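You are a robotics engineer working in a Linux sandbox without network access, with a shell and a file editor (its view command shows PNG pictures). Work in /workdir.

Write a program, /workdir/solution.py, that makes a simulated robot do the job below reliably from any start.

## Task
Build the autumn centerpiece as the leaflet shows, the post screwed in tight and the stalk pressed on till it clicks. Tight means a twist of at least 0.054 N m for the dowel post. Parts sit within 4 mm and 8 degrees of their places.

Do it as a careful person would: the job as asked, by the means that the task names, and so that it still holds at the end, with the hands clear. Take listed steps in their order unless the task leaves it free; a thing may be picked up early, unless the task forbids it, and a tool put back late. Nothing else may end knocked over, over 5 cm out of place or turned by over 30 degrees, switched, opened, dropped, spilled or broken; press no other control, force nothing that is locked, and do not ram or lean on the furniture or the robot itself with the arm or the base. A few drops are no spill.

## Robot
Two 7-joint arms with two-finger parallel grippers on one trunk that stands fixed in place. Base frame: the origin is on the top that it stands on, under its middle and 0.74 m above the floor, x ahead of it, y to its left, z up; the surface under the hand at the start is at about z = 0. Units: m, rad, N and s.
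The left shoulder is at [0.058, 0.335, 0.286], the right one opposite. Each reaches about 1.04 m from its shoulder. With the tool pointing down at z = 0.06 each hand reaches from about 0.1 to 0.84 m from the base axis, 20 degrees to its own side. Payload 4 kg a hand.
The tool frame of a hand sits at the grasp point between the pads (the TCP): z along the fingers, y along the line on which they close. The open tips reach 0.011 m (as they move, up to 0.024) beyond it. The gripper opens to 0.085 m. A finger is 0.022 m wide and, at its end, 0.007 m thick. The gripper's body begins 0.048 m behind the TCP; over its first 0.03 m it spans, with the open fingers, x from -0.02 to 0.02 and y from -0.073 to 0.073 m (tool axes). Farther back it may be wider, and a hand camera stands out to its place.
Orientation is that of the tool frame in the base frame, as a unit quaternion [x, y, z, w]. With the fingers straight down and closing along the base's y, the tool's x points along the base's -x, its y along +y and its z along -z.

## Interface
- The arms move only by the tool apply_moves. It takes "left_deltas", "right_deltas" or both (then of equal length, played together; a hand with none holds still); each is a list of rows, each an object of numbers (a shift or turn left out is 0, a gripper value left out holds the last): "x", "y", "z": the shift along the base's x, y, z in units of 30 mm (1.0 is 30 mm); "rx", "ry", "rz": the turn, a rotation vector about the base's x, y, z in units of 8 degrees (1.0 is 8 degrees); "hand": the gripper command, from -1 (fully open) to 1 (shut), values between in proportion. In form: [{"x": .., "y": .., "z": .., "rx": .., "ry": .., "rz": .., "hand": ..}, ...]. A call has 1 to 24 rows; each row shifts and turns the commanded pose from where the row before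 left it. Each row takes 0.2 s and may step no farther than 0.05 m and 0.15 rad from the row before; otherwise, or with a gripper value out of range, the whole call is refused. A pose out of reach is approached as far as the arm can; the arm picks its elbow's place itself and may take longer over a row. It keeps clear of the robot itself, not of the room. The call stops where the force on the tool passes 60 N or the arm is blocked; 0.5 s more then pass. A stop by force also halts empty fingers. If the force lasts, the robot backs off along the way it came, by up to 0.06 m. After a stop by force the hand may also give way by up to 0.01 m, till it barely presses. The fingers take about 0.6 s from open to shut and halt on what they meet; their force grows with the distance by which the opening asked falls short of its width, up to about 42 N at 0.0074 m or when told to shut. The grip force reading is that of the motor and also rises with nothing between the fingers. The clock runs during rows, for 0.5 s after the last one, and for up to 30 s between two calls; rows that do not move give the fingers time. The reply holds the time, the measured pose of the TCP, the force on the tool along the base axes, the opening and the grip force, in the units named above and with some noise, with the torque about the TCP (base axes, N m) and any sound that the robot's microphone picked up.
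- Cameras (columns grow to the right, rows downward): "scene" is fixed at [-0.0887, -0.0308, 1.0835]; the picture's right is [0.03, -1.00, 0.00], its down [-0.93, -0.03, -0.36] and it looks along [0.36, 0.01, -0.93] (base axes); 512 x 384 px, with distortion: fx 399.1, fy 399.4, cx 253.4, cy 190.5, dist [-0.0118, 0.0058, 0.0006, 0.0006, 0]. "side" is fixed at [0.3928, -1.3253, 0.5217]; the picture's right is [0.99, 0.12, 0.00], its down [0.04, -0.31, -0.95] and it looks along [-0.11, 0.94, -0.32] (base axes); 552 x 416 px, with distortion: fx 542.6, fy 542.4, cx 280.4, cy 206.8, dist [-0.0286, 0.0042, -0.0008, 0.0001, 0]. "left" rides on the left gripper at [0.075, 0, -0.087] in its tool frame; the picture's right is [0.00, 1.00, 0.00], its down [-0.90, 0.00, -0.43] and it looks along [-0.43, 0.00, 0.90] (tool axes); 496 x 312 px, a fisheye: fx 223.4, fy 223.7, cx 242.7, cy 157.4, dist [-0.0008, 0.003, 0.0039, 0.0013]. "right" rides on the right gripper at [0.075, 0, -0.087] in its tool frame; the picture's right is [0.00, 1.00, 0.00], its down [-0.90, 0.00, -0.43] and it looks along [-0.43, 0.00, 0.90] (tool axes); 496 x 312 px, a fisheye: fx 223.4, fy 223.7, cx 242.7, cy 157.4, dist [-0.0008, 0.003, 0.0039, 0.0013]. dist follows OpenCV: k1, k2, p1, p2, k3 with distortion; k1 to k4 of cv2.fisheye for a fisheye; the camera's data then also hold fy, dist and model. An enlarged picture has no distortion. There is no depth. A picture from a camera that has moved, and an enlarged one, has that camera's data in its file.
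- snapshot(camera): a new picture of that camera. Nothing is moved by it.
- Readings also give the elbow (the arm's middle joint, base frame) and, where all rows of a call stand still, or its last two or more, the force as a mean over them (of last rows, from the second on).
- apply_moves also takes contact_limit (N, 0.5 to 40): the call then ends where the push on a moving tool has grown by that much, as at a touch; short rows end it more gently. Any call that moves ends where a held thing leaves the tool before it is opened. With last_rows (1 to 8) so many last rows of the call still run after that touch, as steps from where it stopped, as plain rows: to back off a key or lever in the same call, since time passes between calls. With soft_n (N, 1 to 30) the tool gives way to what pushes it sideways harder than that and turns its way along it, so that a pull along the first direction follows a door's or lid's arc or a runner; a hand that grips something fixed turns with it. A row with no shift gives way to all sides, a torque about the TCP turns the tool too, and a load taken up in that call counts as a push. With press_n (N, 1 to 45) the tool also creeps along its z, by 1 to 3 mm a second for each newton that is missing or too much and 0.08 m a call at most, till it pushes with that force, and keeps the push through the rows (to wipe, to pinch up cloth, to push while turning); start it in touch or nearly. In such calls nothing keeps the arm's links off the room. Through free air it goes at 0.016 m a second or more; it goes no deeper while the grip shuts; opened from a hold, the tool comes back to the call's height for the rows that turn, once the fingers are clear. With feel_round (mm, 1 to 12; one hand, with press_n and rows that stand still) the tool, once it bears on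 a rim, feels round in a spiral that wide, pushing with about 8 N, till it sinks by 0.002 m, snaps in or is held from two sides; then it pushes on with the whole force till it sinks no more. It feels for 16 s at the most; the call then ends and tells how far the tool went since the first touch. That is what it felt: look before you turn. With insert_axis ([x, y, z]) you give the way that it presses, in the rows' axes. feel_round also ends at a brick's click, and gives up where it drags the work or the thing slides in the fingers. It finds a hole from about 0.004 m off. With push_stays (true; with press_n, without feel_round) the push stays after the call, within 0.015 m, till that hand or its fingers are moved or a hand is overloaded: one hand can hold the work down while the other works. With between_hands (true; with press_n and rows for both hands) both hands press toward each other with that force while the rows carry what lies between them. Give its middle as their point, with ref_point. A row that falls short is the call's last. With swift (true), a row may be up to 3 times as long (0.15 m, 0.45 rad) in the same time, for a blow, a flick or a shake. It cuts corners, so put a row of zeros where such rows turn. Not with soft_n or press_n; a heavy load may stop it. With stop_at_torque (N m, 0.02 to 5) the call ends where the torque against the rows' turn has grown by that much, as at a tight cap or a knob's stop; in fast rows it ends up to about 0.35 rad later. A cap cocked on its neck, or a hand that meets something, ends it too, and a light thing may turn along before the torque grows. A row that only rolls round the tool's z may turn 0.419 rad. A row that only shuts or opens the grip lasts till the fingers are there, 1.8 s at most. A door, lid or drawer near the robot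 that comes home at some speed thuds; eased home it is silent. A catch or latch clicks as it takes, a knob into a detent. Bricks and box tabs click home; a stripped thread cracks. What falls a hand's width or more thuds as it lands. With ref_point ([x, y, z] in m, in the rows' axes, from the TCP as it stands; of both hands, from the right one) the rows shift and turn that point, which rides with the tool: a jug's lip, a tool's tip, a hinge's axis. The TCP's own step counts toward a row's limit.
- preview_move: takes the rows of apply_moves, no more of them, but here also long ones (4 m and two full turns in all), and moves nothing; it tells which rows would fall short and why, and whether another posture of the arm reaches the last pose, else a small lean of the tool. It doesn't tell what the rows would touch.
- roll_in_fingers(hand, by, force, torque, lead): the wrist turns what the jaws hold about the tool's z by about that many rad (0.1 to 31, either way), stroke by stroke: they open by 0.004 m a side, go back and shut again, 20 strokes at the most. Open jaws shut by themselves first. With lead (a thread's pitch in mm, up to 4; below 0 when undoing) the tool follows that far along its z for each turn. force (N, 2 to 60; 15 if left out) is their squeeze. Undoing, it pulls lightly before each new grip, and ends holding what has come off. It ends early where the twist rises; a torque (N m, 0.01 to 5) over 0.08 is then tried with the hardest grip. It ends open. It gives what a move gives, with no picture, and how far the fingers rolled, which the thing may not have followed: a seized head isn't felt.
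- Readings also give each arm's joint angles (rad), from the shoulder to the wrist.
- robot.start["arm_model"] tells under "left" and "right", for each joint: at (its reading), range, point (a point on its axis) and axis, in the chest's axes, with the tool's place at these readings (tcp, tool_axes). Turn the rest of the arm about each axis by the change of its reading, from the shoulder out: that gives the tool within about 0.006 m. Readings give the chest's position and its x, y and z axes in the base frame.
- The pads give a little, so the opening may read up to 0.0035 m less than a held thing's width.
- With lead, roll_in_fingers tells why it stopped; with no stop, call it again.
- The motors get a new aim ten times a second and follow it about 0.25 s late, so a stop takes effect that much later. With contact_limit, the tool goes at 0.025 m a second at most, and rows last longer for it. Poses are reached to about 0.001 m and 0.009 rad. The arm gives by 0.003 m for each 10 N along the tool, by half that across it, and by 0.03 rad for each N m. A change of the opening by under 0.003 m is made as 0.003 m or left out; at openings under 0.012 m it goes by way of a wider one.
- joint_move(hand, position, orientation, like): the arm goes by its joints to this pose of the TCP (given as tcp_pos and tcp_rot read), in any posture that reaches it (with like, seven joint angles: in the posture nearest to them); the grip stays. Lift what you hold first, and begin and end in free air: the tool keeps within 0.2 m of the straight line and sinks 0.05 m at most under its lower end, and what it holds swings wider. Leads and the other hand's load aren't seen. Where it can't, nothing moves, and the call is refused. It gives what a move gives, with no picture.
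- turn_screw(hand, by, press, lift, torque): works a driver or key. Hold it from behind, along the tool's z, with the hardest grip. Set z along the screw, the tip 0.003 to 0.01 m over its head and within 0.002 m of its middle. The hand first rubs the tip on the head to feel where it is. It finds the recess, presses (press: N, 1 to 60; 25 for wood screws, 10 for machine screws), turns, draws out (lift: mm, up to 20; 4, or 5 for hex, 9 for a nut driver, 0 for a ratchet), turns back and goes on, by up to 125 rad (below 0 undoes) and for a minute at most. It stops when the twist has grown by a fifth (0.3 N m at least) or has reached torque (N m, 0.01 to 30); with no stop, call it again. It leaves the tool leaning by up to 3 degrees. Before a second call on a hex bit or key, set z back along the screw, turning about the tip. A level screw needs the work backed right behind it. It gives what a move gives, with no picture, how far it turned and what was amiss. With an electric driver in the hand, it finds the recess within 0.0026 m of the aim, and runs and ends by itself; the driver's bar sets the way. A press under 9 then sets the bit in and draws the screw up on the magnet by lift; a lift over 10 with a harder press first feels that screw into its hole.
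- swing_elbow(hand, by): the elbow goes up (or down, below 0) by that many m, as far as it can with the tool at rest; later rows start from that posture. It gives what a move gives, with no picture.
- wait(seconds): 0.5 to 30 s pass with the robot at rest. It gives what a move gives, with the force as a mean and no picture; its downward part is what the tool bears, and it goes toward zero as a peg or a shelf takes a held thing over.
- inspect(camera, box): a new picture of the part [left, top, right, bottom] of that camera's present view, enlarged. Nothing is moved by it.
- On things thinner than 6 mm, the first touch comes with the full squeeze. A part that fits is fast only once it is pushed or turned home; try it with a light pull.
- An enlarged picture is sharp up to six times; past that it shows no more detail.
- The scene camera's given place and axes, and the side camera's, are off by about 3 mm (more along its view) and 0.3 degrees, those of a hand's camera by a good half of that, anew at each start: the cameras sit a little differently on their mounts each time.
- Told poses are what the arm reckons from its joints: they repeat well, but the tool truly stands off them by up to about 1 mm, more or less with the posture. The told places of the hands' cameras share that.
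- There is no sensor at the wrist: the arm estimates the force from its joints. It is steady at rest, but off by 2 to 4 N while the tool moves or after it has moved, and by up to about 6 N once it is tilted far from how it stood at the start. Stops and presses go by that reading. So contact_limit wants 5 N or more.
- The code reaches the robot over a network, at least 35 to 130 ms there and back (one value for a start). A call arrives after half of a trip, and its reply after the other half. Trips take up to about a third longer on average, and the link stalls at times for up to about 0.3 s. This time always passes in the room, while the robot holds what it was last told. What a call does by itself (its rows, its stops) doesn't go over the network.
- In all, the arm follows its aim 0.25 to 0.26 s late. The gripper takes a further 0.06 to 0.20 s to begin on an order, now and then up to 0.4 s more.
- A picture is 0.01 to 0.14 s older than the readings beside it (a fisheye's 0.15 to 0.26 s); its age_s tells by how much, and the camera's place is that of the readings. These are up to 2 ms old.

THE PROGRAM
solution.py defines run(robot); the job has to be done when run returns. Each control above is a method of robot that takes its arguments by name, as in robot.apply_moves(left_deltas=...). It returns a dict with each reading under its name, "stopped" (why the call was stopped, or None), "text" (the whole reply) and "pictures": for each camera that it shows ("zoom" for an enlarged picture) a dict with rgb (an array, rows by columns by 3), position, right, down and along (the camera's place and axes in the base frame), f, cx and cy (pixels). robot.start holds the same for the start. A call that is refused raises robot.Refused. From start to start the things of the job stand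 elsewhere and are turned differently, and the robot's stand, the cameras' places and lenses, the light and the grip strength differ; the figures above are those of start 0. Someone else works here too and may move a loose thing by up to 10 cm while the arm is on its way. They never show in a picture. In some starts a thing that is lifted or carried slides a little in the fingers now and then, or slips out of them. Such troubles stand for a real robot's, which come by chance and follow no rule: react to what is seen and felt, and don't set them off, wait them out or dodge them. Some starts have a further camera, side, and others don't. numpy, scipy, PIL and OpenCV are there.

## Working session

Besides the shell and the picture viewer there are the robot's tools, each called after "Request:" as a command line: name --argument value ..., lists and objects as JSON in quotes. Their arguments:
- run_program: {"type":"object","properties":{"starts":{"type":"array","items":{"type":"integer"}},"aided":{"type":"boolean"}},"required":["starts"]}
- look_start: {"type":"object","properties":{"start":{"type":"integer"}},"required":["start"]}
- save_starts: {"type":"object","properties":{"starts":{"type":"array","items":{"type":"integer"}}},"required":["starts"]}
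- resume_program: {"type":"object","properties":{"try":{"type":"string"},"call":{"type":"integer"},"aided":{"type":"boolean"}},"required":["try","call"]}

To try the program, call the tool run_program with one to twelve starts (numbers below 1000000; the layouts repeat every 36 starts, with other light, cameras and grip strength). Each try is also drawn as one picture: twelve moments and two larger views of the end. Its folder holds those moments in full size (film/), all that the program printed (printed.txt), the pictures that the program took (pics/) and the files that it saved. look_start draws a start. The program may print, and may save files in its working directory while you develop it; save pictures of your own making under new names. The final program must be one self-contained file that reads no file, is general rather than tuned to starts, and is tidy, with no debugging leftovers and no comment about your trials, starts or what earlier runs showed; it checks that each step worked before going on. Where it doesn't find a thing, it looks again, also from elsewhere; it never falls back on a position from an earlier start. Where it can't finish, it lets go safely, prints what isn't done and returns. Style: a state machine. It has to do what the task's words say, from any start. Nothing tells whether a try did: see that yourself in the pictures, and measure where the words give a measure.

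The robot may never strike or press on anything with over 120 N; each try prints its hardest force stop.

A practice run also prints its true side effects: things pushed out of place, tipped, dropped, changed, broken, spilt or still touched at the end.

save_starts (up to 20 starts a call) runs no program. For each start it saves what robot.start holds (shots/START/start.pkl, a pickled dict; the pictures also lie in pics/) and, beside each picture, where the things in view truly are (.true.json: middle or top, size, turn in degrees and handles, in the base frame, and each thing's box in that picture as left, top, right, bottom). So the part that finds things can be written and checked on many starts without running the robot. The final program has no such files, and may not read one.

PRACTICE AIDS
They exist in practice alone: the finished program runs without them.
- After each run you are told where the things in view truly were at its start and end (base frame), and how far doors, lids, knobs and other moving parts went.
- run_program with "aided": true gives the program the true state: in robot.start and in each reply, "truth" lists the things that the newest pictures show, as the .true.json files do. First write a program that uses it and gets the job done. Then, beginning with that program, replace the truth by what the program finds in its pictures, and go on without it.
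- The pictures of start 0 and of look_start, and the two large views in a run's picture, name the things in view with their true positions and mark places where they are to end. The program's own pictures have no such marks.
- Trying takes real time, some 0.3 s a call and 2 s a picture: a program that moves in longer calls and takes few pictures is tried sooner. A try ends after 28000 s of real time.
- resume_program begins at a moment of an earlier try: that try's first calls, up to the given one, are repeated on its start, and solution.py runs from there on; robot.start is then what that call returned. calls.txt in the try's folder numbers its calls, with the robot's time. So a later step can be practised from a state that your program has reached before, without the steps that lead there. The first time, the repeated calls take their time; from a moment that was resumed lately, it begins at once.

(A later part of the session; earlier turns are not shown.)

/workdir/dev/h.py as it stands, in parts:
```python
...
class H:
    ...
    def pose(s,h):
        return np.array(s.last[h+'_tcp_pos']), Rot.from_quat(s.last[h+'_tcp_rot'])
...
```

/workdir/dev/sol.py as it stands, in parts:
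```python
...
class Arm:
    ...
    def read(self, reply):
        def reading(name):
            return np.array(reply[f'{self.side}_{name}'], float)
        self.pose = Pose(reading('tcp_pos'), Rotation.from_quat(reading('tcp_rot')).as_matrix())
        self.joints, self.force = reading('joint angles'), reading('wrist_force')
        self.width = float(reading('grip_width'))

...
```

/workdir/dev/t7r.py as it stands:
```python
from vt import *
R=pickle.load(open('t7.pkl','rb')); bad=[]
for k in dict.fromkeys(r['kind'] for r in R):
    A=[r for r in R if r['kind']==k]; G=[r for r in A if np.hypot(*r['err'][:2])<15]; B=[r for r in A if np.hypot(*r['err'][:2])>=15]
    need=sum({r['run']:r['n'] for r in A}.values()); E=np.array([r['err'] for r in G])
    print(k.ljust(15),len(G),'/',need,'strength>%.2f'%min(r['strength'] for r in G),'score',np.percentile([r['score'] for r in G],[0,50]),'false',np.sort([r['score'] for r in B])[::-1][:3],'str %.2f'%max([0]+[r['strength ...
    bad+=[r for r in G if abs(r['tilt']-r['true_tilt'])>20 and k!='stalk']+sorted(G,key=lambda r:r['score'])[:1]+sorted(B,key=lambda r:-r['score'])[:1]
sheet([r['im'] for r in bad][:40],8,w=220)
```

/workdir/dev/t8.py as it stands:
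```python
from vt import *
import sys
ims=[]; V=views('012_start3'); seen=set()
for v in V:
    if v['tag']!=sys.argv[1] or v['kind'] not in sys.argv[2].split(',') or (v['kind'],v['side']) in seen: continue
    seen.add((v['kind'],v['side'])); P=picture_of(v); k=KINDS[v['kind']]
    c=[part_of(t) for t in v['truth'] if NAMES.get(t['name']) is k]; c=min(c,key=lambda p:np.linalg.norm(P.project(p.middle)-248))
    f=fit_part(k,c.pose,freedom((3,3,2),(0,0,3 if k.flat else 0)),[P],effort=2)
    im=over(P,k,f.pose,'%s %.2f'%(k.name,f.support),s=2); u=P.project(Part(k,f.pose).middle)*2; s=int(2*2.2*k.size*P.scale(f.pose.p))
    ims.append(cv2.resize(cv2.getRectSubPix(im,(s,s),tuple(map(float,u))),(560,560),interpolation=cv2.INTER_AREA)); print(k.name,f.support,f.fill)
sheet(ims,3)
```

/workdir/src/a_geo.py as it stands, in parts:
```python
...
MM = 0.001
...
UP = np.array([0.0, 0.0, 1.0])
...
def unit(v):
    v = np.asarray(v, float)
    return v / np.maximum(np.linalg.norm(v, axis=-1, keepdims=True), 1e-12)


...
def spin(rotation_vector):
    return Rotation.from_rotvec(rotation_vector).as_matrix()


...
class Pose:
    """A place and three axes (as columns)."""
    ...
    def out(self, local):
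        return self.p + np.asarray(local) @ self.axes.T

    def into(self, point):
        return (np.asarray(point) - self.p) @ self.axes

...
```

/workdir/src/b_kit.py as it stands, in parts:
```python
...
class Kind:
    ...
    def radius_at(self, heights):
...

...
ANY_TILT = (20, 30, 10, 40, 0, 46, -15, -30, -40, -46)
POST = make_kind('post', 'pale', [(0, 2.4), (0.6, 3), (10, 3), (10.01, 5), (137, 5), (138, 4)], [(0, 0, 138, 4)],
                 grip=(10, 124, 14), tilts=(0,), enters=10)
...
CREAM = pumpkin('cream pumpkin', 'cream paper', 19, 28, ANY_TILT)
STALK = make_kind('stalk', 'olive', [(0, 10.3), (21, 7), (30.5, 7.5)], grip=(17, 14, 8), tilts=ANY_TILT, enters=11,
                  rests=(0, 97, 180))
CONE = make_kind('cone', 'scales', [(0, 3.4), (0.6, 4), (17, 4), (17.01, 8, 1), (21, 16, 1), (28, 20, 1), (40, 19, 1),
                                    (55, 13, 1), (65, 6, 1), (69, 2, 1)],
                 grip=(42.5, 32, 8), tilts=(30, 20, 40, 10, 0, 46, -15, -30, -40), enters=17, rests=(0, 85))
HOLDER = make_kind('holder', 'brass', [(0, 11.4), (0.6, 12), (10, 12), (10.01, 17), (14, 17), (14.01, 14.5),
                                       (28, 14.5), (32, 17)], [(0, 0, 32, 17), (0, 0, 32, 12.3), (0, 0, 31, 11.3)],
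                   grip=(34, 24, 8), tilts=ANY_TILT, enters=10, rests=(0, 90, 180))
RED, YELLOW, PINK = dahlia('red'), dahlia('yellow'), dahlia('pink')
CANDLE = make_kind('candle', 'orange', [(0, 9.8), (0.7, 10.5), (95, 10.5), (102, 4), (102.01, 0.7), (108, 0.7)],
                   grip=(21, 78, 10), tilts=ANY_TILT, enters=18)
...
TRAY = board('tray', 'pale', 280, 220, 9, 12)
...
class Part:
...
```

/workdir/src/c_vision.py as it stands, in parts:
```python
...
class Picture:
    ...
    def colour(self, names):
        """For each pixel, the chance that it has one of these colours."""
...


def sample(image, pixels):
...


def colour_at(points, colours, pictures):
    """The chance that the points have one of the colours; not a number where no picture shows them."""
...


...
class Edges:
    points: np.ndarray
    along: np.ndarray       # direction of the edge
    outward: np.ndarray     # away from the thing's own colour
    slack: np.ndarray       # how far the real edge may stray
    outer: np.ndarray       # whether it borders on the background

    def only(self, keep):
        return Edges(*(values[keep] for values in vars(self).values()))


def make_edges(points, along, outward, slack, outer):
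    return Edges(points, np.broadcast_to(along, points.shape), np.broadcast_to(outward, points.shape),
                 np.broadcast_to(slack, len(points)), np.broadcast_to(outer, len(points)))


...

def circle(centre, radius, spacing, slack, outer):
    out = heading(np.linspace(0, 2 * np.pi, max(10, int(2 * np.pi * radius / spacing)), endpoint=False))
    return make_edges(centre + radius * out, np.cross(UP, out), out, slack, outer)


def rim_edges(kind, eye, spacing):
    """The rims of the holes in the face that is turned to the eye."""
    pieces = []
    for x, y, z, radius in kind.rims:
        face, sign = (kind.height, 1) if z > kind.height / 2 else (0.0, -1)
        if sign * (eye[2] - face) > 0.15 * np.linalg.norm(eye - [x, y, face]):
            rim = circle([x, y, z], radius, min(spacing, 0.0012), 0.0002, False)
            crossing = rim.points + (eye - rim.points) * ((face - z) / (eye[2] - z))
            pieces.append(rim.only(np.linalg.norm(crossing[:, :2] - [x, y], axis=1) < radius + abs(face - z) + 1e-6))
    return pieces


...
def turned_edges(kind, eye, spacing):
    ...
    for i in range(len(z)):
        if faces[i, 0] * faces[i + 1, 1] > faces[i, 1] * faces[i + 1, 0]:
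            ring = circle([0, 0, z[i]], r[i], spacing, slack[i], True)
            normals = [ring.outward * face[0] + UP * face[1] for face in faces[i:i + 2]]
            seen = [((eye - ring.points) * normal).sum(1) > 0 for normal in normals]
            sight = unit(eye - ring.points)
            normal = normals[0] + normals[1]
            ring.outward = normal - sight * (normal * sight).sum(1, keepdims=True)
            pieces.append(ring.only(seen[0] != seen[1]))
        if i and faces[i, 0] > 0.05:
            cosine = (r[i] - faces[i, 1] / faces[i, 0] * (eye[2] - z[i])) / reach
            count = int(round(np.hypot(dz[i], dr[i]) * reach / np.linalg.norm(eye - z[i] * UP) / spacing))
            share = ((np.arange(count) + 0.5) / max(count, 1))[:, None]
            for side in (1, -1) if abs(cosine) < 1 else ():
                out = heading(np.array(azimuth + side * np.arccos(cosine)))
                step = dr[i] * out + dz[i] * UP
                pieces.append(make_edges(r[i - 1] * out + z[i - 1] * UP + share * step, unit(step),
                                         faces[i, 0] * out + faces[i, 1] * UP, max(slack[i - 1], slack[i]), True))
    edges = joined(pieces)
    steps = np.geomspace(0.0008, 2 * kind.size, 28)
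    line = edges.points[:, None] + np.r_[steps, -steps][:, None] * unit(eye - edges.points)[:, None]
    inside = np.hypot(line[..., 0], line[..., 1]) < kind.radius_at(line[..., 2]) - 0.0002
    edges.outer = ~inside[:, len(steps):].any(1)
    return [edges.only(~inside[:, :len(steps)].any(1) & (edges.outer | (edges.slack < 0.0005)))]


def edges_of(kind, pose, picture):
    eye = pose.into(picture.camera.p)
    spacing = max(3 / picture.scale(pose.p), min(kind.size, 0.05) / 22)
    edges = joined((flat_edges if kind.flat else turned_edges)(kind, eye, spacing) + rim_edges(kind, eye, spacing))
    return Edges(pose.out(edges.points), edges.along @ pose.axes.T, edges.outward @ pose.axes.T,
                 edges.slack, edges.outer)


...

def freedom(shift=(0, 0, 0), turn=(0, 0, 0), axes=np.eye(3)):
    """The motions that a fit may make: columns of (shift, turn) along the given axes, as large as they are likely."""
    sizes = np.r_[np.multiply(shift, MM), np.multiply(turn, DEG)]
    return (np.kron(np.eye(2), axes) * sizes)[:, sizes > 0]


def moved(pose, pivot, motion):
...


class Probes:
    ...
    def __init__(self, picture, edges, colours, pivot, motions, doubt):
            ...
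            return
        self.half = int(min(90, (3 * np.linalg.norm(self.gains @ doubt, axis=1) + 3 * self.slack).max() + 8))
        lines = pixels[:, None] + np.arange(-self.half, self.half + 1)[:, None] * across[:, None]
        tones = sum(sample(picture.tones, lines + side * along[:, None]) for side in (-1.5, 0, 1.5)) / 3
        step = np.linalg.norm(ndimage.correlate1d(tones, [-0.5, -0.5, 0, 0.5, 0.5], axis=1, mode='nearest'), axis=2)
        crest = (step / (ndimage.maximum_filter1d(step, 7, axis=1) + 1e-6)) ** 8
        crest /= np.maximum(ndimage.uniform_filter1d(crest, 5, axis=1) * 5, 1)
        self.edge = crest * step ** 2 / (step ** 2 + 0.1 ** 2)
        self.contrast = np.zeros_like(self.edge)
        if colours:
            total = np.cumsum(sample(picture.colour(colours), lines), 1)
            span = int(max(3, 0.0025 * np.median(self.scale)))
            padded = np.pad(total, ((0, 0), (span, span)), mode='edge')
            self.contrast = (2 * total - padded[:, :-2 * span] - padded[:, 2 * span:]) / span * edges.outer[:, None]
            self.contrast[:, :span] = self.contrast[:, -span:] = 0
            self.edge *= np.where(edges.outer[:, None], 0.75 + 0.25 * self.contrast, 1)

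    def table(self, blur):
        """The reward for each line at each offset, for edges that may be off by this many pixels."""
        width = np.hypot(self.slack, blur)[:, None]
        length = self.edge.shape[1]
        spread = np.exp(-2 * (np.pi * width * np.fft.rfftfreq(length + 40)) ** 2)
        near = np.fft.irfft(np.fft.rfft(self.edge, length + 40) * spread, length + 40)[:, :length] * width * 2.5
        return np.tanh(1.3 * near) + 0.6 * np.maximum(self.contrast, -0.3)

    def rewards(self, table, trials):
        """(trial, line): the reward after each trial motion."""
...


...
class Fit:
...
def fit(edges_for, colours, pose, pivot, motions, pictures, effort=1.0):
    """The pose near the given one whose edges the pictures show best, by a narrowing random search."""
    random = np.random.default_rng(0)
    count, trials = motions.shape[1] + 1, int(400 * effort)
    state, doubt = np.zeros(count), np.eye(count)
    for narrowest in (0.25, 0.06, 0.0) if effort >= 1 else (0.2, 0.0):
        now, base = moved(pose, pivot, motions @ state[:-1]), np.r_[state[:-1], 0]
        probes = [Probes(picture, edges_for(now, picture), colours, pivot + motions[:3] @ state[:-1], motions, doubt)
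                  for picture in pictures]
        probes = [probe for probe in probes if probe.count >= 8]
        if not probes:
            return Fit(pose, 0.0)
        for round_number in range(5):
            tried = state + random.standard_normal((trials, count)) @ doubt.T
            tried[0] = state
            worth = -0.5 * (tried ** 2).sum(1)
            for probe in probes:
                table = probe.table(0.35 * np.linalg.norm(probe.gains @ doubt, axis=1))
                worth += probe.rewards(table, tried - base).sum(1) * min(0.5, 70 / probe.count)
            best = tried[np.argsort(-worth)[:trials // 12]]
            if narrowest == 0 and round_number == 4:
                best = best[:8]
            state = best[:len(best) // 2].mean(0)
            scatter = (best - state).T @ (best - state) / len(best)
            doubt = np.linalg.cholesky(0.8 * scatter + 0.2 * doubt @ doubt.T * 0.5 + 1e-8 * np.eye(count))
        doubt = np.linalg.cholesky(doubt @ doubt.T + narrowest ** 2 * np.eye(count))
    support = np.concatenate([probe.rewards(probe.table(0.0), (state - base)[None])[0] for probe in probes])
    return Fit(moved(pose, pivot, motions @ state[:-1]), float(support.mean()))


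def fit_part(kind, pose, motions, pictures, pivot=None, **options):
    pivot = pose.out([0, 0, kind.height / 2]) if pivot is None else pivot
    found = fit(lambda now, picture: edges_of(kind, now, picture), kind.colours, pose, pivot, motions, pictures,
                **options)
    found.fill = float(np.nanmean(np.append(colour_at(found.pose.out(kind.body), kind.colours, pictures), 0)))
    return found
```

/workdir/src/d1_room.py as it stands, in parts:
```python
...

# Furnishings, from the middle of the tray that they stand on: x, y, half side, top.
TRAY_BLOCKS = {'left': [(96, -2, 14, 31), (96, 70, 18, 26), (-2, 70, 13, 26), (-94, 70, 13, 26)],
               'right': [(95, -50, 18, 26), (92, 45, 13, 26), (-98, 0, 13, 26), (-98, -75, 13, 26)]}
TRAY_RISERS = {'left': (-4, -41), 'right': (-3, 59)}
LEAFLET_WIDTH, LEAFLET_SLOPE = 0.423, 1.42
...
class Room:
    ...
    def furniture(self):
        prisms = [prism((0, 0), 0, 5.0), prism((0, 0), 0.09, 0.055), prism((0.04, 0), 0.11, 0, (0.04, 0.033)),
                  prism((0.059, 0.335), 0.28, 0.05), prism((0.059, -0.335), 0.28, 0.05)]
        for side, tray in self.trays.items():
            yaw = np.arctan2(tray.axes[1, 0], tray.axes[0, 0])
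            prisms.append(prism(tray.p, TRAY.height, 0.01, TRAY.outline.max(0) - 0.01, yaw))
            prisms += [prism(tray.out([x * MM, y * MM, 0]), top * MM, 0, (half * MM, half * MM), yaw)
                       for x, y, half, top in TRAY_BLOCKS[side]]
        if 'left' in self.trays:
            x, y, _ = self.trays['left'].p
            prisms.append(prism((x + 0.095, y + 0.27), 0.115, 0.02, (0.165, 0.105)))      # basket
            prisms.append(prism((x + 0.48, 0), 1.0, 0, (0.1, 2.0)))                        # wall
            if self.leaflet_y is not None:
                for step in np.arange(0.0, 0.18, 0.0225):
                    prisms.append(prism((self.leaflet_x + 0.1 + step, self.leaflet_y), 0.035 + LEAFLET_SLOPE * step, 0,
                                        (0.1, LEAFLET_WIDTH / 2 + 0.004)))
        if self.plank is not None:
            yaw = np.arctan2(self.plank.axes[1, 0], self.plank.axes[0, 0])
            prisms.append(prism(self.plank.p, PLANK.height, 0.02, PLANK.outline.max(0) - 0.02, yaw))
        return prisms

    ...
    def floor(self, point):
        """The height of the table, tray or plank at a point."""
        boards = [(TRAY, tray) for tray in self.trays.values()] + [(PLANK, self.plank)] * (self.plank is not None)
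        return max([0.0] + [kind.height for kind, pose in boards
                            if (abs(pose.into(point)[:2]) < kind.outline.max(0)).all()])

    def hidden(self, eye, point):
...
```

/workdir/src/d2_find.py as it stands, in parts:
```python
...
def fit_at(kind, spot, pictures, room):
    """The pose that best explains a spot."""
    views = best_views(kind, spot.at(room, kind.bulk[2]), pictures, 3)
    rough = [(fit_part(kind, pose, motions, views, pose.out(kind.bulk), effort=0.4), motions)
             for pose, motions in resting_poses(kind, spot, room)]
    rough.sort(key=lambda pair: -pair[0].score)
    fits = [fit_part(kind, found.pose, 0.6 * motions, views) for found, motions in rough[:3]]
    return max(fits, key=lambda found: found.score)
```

View /workdir/m.png

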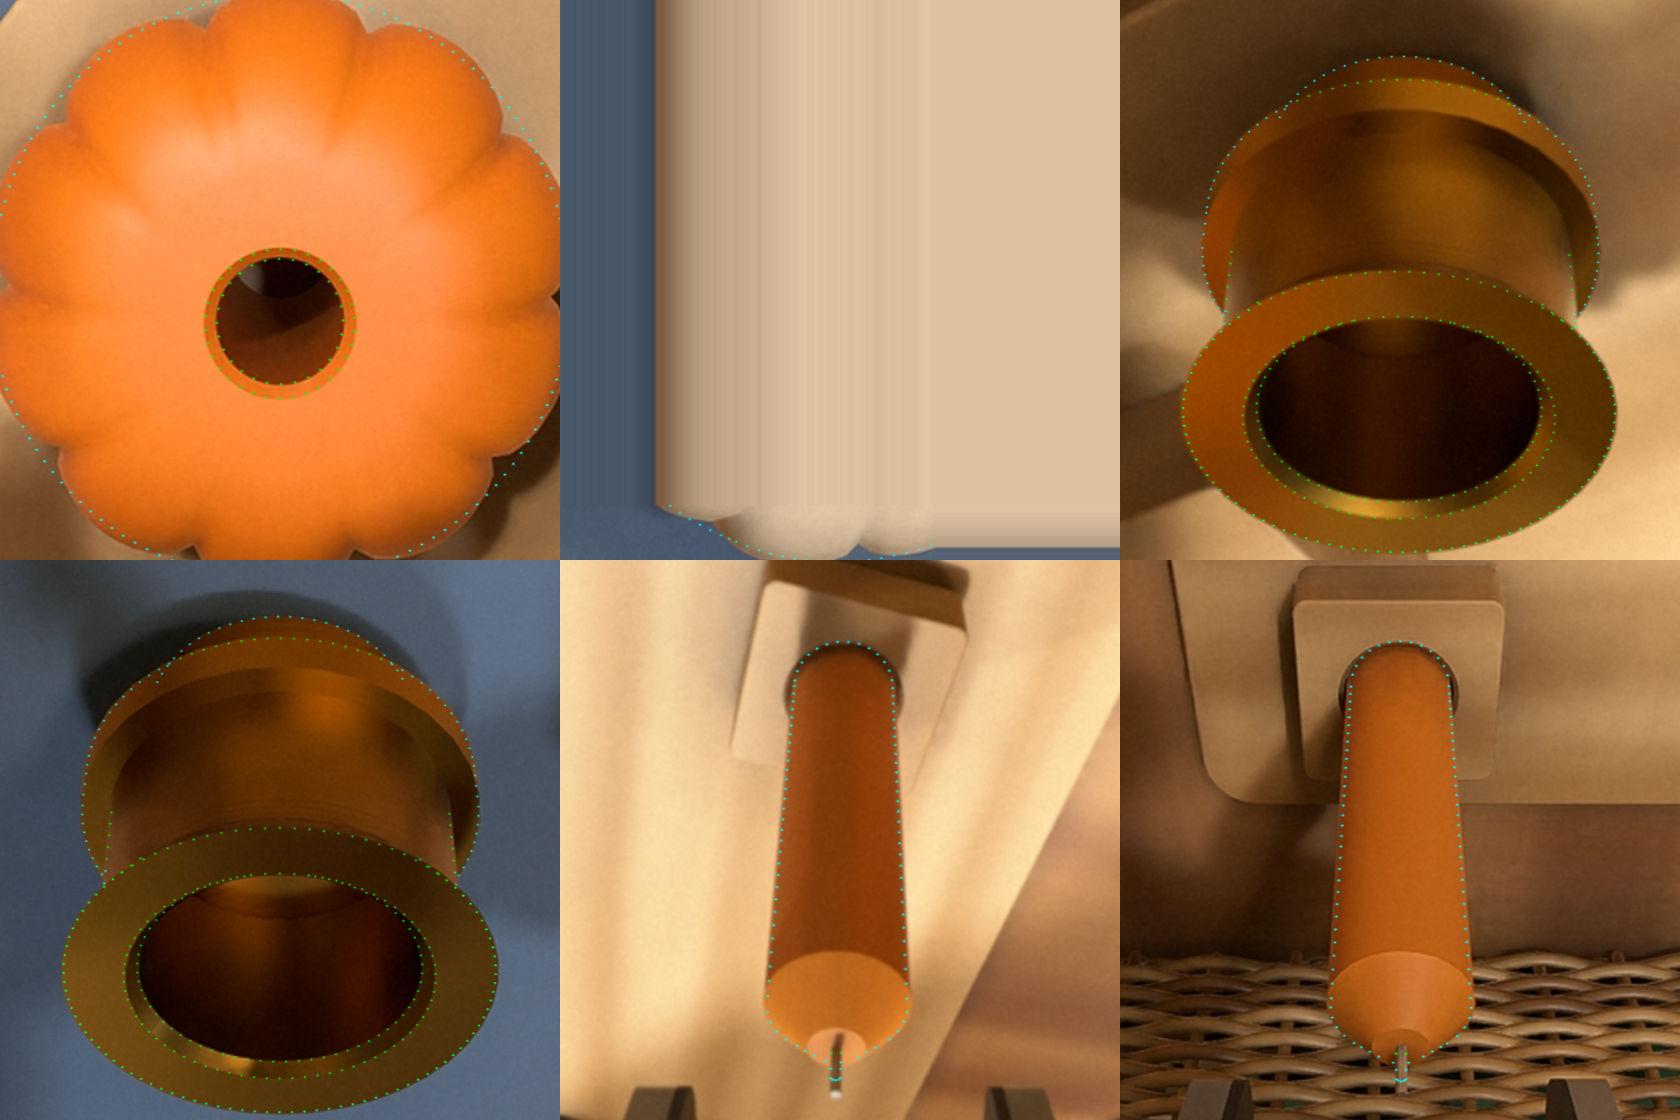

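```bash
cd /workdir && python3 - <<'E'
s=open('src/c_vision.py').read()
s=s.replace('''    outer: np.ndarray       # whether it borders on the background
''','''    outer: np.ndarray       # whether it borders on the background
    dark: np.ndarray        # whether it runs round a dark hole
''')
s=s.replace('''def make_edges(points, along, outward, slack, outer):
    return Edges(points, np.broadcast_to(along, points.shape), np.broadcast_to(outward, points.shape),
                 np.broadcast_to(slack, len(points)), np.broadcast_to(outer, len(points)))
''','''def make_edges(points, along, outward, slack, outer, dark=False):
    return Edges(points, np.broadcast_to(along, points.shape), np.broadcast_to(outward, points.shape),
                 *(np.broadcast_to(value, len(points)) for value in (slack, outer, dark)))
''')
s=s.replace('''def circle(centre, radius, spacing, slack, outer):''','''def circle(centre, radius, spacing, slack, outer, dark=False):''')
s=s.replace("np.cross(UP, out), out, slack, outer)","np.cross(UP, out), out, slack, outer, dark)")
s=s.replace("rim = circle([x, y, z], radius, min(spacing, 0.0012), 0.0002, False)","rim = circle([x, y, z], radius, min(spacing, 0.0012), 0.0002, False, radius < 0.007 < kind.height)")
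s=s.replace('''            pieces.append(ring.only(seen[0] != seen[1]))
''','''            ring.outer = seen[0] != seen[1]
            crease = faces[i] @ faces[i + 1] < 0.8 and r[i] > 0.0035 and slack[i] < 0.0003
            pieces.append(ring.only(ring.outer | (seen[0] & crease)))
''')
s=s.replace("    edges.outer = ~inside[:, len(steps):].any(1)\n","    edges.outer = edges.outer & ~inside[:, len(steps):].any(1)\n")
s=s.replace('''def edges_of(kind, pose, picture):
''','''def edges_of(kind, pose, picture, blockers=()):
''')
s=s.replace('''    return Edges(pose.out(edges.points), edges.along @ pose.axes.T, edges.outward @ pose.axes.T,
                 edges.slack, edges.outer)
''','''    edges.points, edges.along, edges.outward = pose.out(edges.points), *([edges.along, edges.outward] @ pose.axes.T)
    for blocker in blockers:
        edges = edges.only(~blocker.covers(picture.camera.p, edges.points))
    return edges
''')
old=s[s.index("        self.contrast = np.zeros_like(self.edge)"):s.index("    def table(self, blur):")]
s=s.replace(old,'''        self.contrast = np.tanh(-2 * self.fall(tones[..., 2])) * edges.dark[:, None]
        if colours:
            self.contrast += self.fall(sample(picture.colour(colours), lines)) * edges.outer[:, None]
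        self.edge *= np.where((edges.outer | edges.dark)[:, None], 0.75 + 0.25 * self.contrast, 1)

    def fall(self, values):
        """By how much the values along each line are higher just inside than just outside."""
        span = int(max(3, 0.0025 * np.median(self.scale)))
        total = np.pad(np.cumsum(values, 1), ((0, 0), (span, span)), mode='edge')
        fall = (2 * total[:, span:-span] - total[:, :-2 * span] - total[:, 2 * span:]) / span
        fall[:, :span] = fall[:, -span:] = 0
        return fall

''')
old=s[s.index("    support = np.concatenate("):s.index("def fit_part")]
s=s.replace(old,'''    rewards = np.concatenate([probe.rewards(probe.table(0.0), (state - base)[None])[0] for probe in probes])
    outer = sum(probe.outer.sum() for probe in probes)
    support = CHANCE_REWARD + (rewards - CHANCE_REWARD).sum() / max(outer, 0.6 * len(rewards))
    return Fit(moved(pose, pivot, motions @ state[:-1]), float(support))


''')
s=s.replace('''def freedom(''','''CHANCE_REWARD = 0.35    # what a line earns on a busy picture by luck


def freedom(''')
old=s[s.index("def fit_part"):]
s=s.replace(old,'''def fit_part(kind, pose, motions, pictures, pivot=None, blockers=(), effort=1.0):
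    pivot = pose.out(kind.bulk) if pivot is None else pivot
    found = fit(lambda now, picture: edges_of(kind, now, picture, blockers), kind.colours, pose, pivot, motions,
                pictures, effort)
    found.fill = fill_of(Part(kind, found.pose), pictures)
    return found


def fill_of(part, pictures):
    """The share of a part's body that has its colour in the pictures."""
    chances = colour_at(part.pose.out(part.kind.body), part.kind.colours, pictures)
    return float(np.nansum(chances) / max(np.isfinite(chances).sum(), chances.size / 2))
''')
open('src/c_vision.py','w').write(s)

s=open('src/b_kit.py').read()
s=s.replace("[(0, 0, 32, 17), (0, 0, 32, 12.3), (0, 0, 31, 11.3)]","[(0, 0, 32, 12.3), (0, 0, 31, 11.3)]")
s=s.replace("(137, 5), (138, 4)], [(0, 0, 138, 4)],","(137, 5), (138, 4)],")
s=s.replace("[(0, 10.3), (21, 7), (30.5, 7.5)], grip","[(0, 10.3), (21, 7), (30.5, 7.5)], [(0, 0, 0, 6)],\n                  grip")
s+='''
    def covers(self, eye, points):
        """Whether it stands between the eye and these points."""
        kind, ends = self.kind, self.pose.into(points)
        sight = unit(self.pose.into(eye) - ends)
        if kind.flat:
            crossing = ends + sight * (kind.height - ends[:, 2:]) / np.maximum(sight[:, 2:], 1e-3)
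            xs, ys = kind.outline[:len(kind.outline) // 2 + 1][::-1].T
            within = abs(crossing[:, 1]) < np.interp(crossing[:, 0], xs, ys, left=0, right=0)
            return within & (ends[:, 2] < kind.height - 0.0005)
        nearest = ((kind.height / 2 * UP - ends) * sight).sum(1, keepdims=True)
        steps = np.maximum(nearest + np.linspace(-kind.size, kind.size, 40), 0.001)
        line = ends[:, None] + steps[..., None] * sight[:, None]
        radii = kind.radius_at(line[..., 2])
        return ((radii > 0) & (np.hypot(line[..., 0], line[..., 1]) < 1.06 * radii)).any(1)
'''
open('src/b_kit.py','w').write(s)

s=open('src/d1_room.py').read()
s=s.replace('''        return max([0.0] + [kind.height for kind, pose in boards
                            if (abs(pose.into(point)[:2]) < kind.outline.max(0)).all()])
''','''        heights = [kind.height for kind, pose in boards if (abs(pose.into(point)[:2]) < kind.outline.max(0)).all()]
        heights += [riser.p[2] for riser in self.risers() if np.linalg.norm((riser.p - point)[:2]) < 0.015]
        return max(heights, default=0.0)

    def risers(self):
        """The poses in which a leaf lies on a tray's riser."""
        return [tray @ Pose(np.multiply(TRAY_RISERS[side], MM), spin(np.pi / 2 * UP))
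                for side, tray in self.trays.items()]

    def sockets(self, kind):
        """The poses in which a long part stands in a tray's block."""
        return [tray @ Pose([x * MM, y * MM, TRAY.height]) for side, tray in self.trays.items()
                for x, y, _, _, owner in TRAY_BLOCKS[side] if owner is kind]
''')
s=s.replace('''x, y, half side, top.
TRAY_BLOCKS = {'left': [(96, -2, 14, 31), (96, 70, 18, 26), (-2, 70, 13, 26), (-94, 70, 13, 26)],
               'right': [(95, -50, 18, 26), (92, 45, 13, 26), (-98, 0, 13, 26), (-98, -75, 13, 26)]}
TRAY_RISERS = {'left': (-4, -41), 'right': (-3, 59)}''','''x, y, half side, top, and what they are made for.
TRAY_BLOCKS = {
    'left': [(95, 0, 14, 31, POST), (95, 72, 18, 26, CANDLE), (-3, 72, 13, 26, CONE), (-95, 72, 13, 26, RED)],
    'right': [(95, -50, 18, 26, CANDLE), (92, 45, 13, 26, CONE), (-98, 0, 13, 26, YELLOW), (-98, -75, 13, 26, PINK)]}
TRAY_RISERS = {'left': (-5, -39, 18), 'right': (-3, 59, 18)}''')
s=s.replace("for x, y, half, top in TRAY_BLOCKS[side]]","for x, y, half, top, _ in TRAY_BLOCKS[side]]")
s=s.replace('"""The height of the table, tray or plank at a point."""','"""The height of the table, tray, riser or plank at a point."""')
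open('src/d1_room.py','w').write(s)
s=open('src/d2_find.py').read()
s=s.replace("views, pose.out(kind.bulk), effort=0.4)","views, effort=0.4)")
open('src/d2_find.py','w').write(s)
E
python3 dev/build.py; cd dev;  export OMP_NUM_THREADS=1 OPENBLAS_NUM_THREADS=1; python3 t8.py pre "holder,candle,cone,red dahlia,pink dahlia" && cp ../m.png ../m0.png && python3 t7.py 12 >/dev/null && python3 t7r.py
```

```text
cone 1.2501173073154483 0.9956381487846374
cone 1.2035673446903017 0.9511794413129488
holder 0.9360210179387678 0.7884738247752353
holder 0.9656916502383787 0.6177120270777268
red dahlia 0.9753347551467484 0.8367745096182065
pink dahlia 1.0378312713011943 0.8434080502106222
candle 0.9046884475152162 0.9732777997607889
candle 0.8798977571562053 0.9706173214842292
large leaf      12 / 12 strength>0.38 score [1.48 1.85] false [0.7  0.5  0.42] str 0.01 err [ 0.2 -0.9 -1.3] [2. 3. 7.] tilt []
small leaf      13 / 12 strength>0.29 score [1.03 1.71] false [0.53 0.53] str 0.01 err [-1.   0.1 -1.6] [2. 8. 5.] tilt []
orange pumpkin  12 / 12 strength>0.30 score [1.38 1.74] false [0.99 0.89 0.87] str 0.32 err [-0.5 -0.  -1.9] [2. 3. 3.] tilt []
lilac pumpkin   12 / 12 strength>0.41 score [1.65 2.03] false [] str 0.00 err [-1.1  0.8 -2. ] [5. 2. 4.] tilt [(3, 180)]
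cream pumpkin   12 / 12 strength>0.36 score [1.66 1.75] false [1.15 1.1  1.09] str 0.30 err [-0.6 -0.4 -0.8] [3. 2. 5.] tilt [(1, 180), (1, 180)]
stalk           11 / 12 strength>0.28 score [1.23 1.48] false [1.71 0.89 0.89] str 0.37 err [ 1.8  3.8 -3.2] [ 9. 15. 13.] tilt [(116, 90)]
cone            24 / 24 strength>0.36 score [1.32 1.45] false [0.45 0.36 0.36] str 0.14 err [-0.2  1.   1. ] [6. 2. 5.] tilt [(85, 108)]
holder          24 / 24 strength>0.25 score [0.88 1.2 ] false [0.72 0.68 0.67] str 0.20 err [-0.1  0.5 -1.5] [5. 5. 8.] tilt [(174, 0), (177, 0), (177, 0), (176, 0), (178, 0), (174, 0), (4, 34), (168, 0)]
red dahlia      12 / 12 strength>0.36 score [1.32 1.51] false [1.08 1.03 0.9 ] str 0.17 err [-0.8  0.4 -0.1] [5. 3. 2.] tilt [(177, 0), (179, 0), (178, 0)]
yellow dahlia   12 / 12 strength>0.28 score [1.16 1.39] false [1.17 1.02 0.98] str 0.16 err [-0.3  1.  -0.3] [2. 2. 3.] tilt []
pink dahlia     11 / 12 strength>0.37 score [1.38 1.55] false [1.5  0.84 0.6 ] str 0.43 err [ 0.1  0.7 -0.3] [2. 1. 2.] tilt []
candle          24 / 24 strength>0.12 score [1.34 1.53] false [1.18 0.89 0.84] str 0.36 err [1.  0.3 3.7] [4. 5. 7.] tilt []
```

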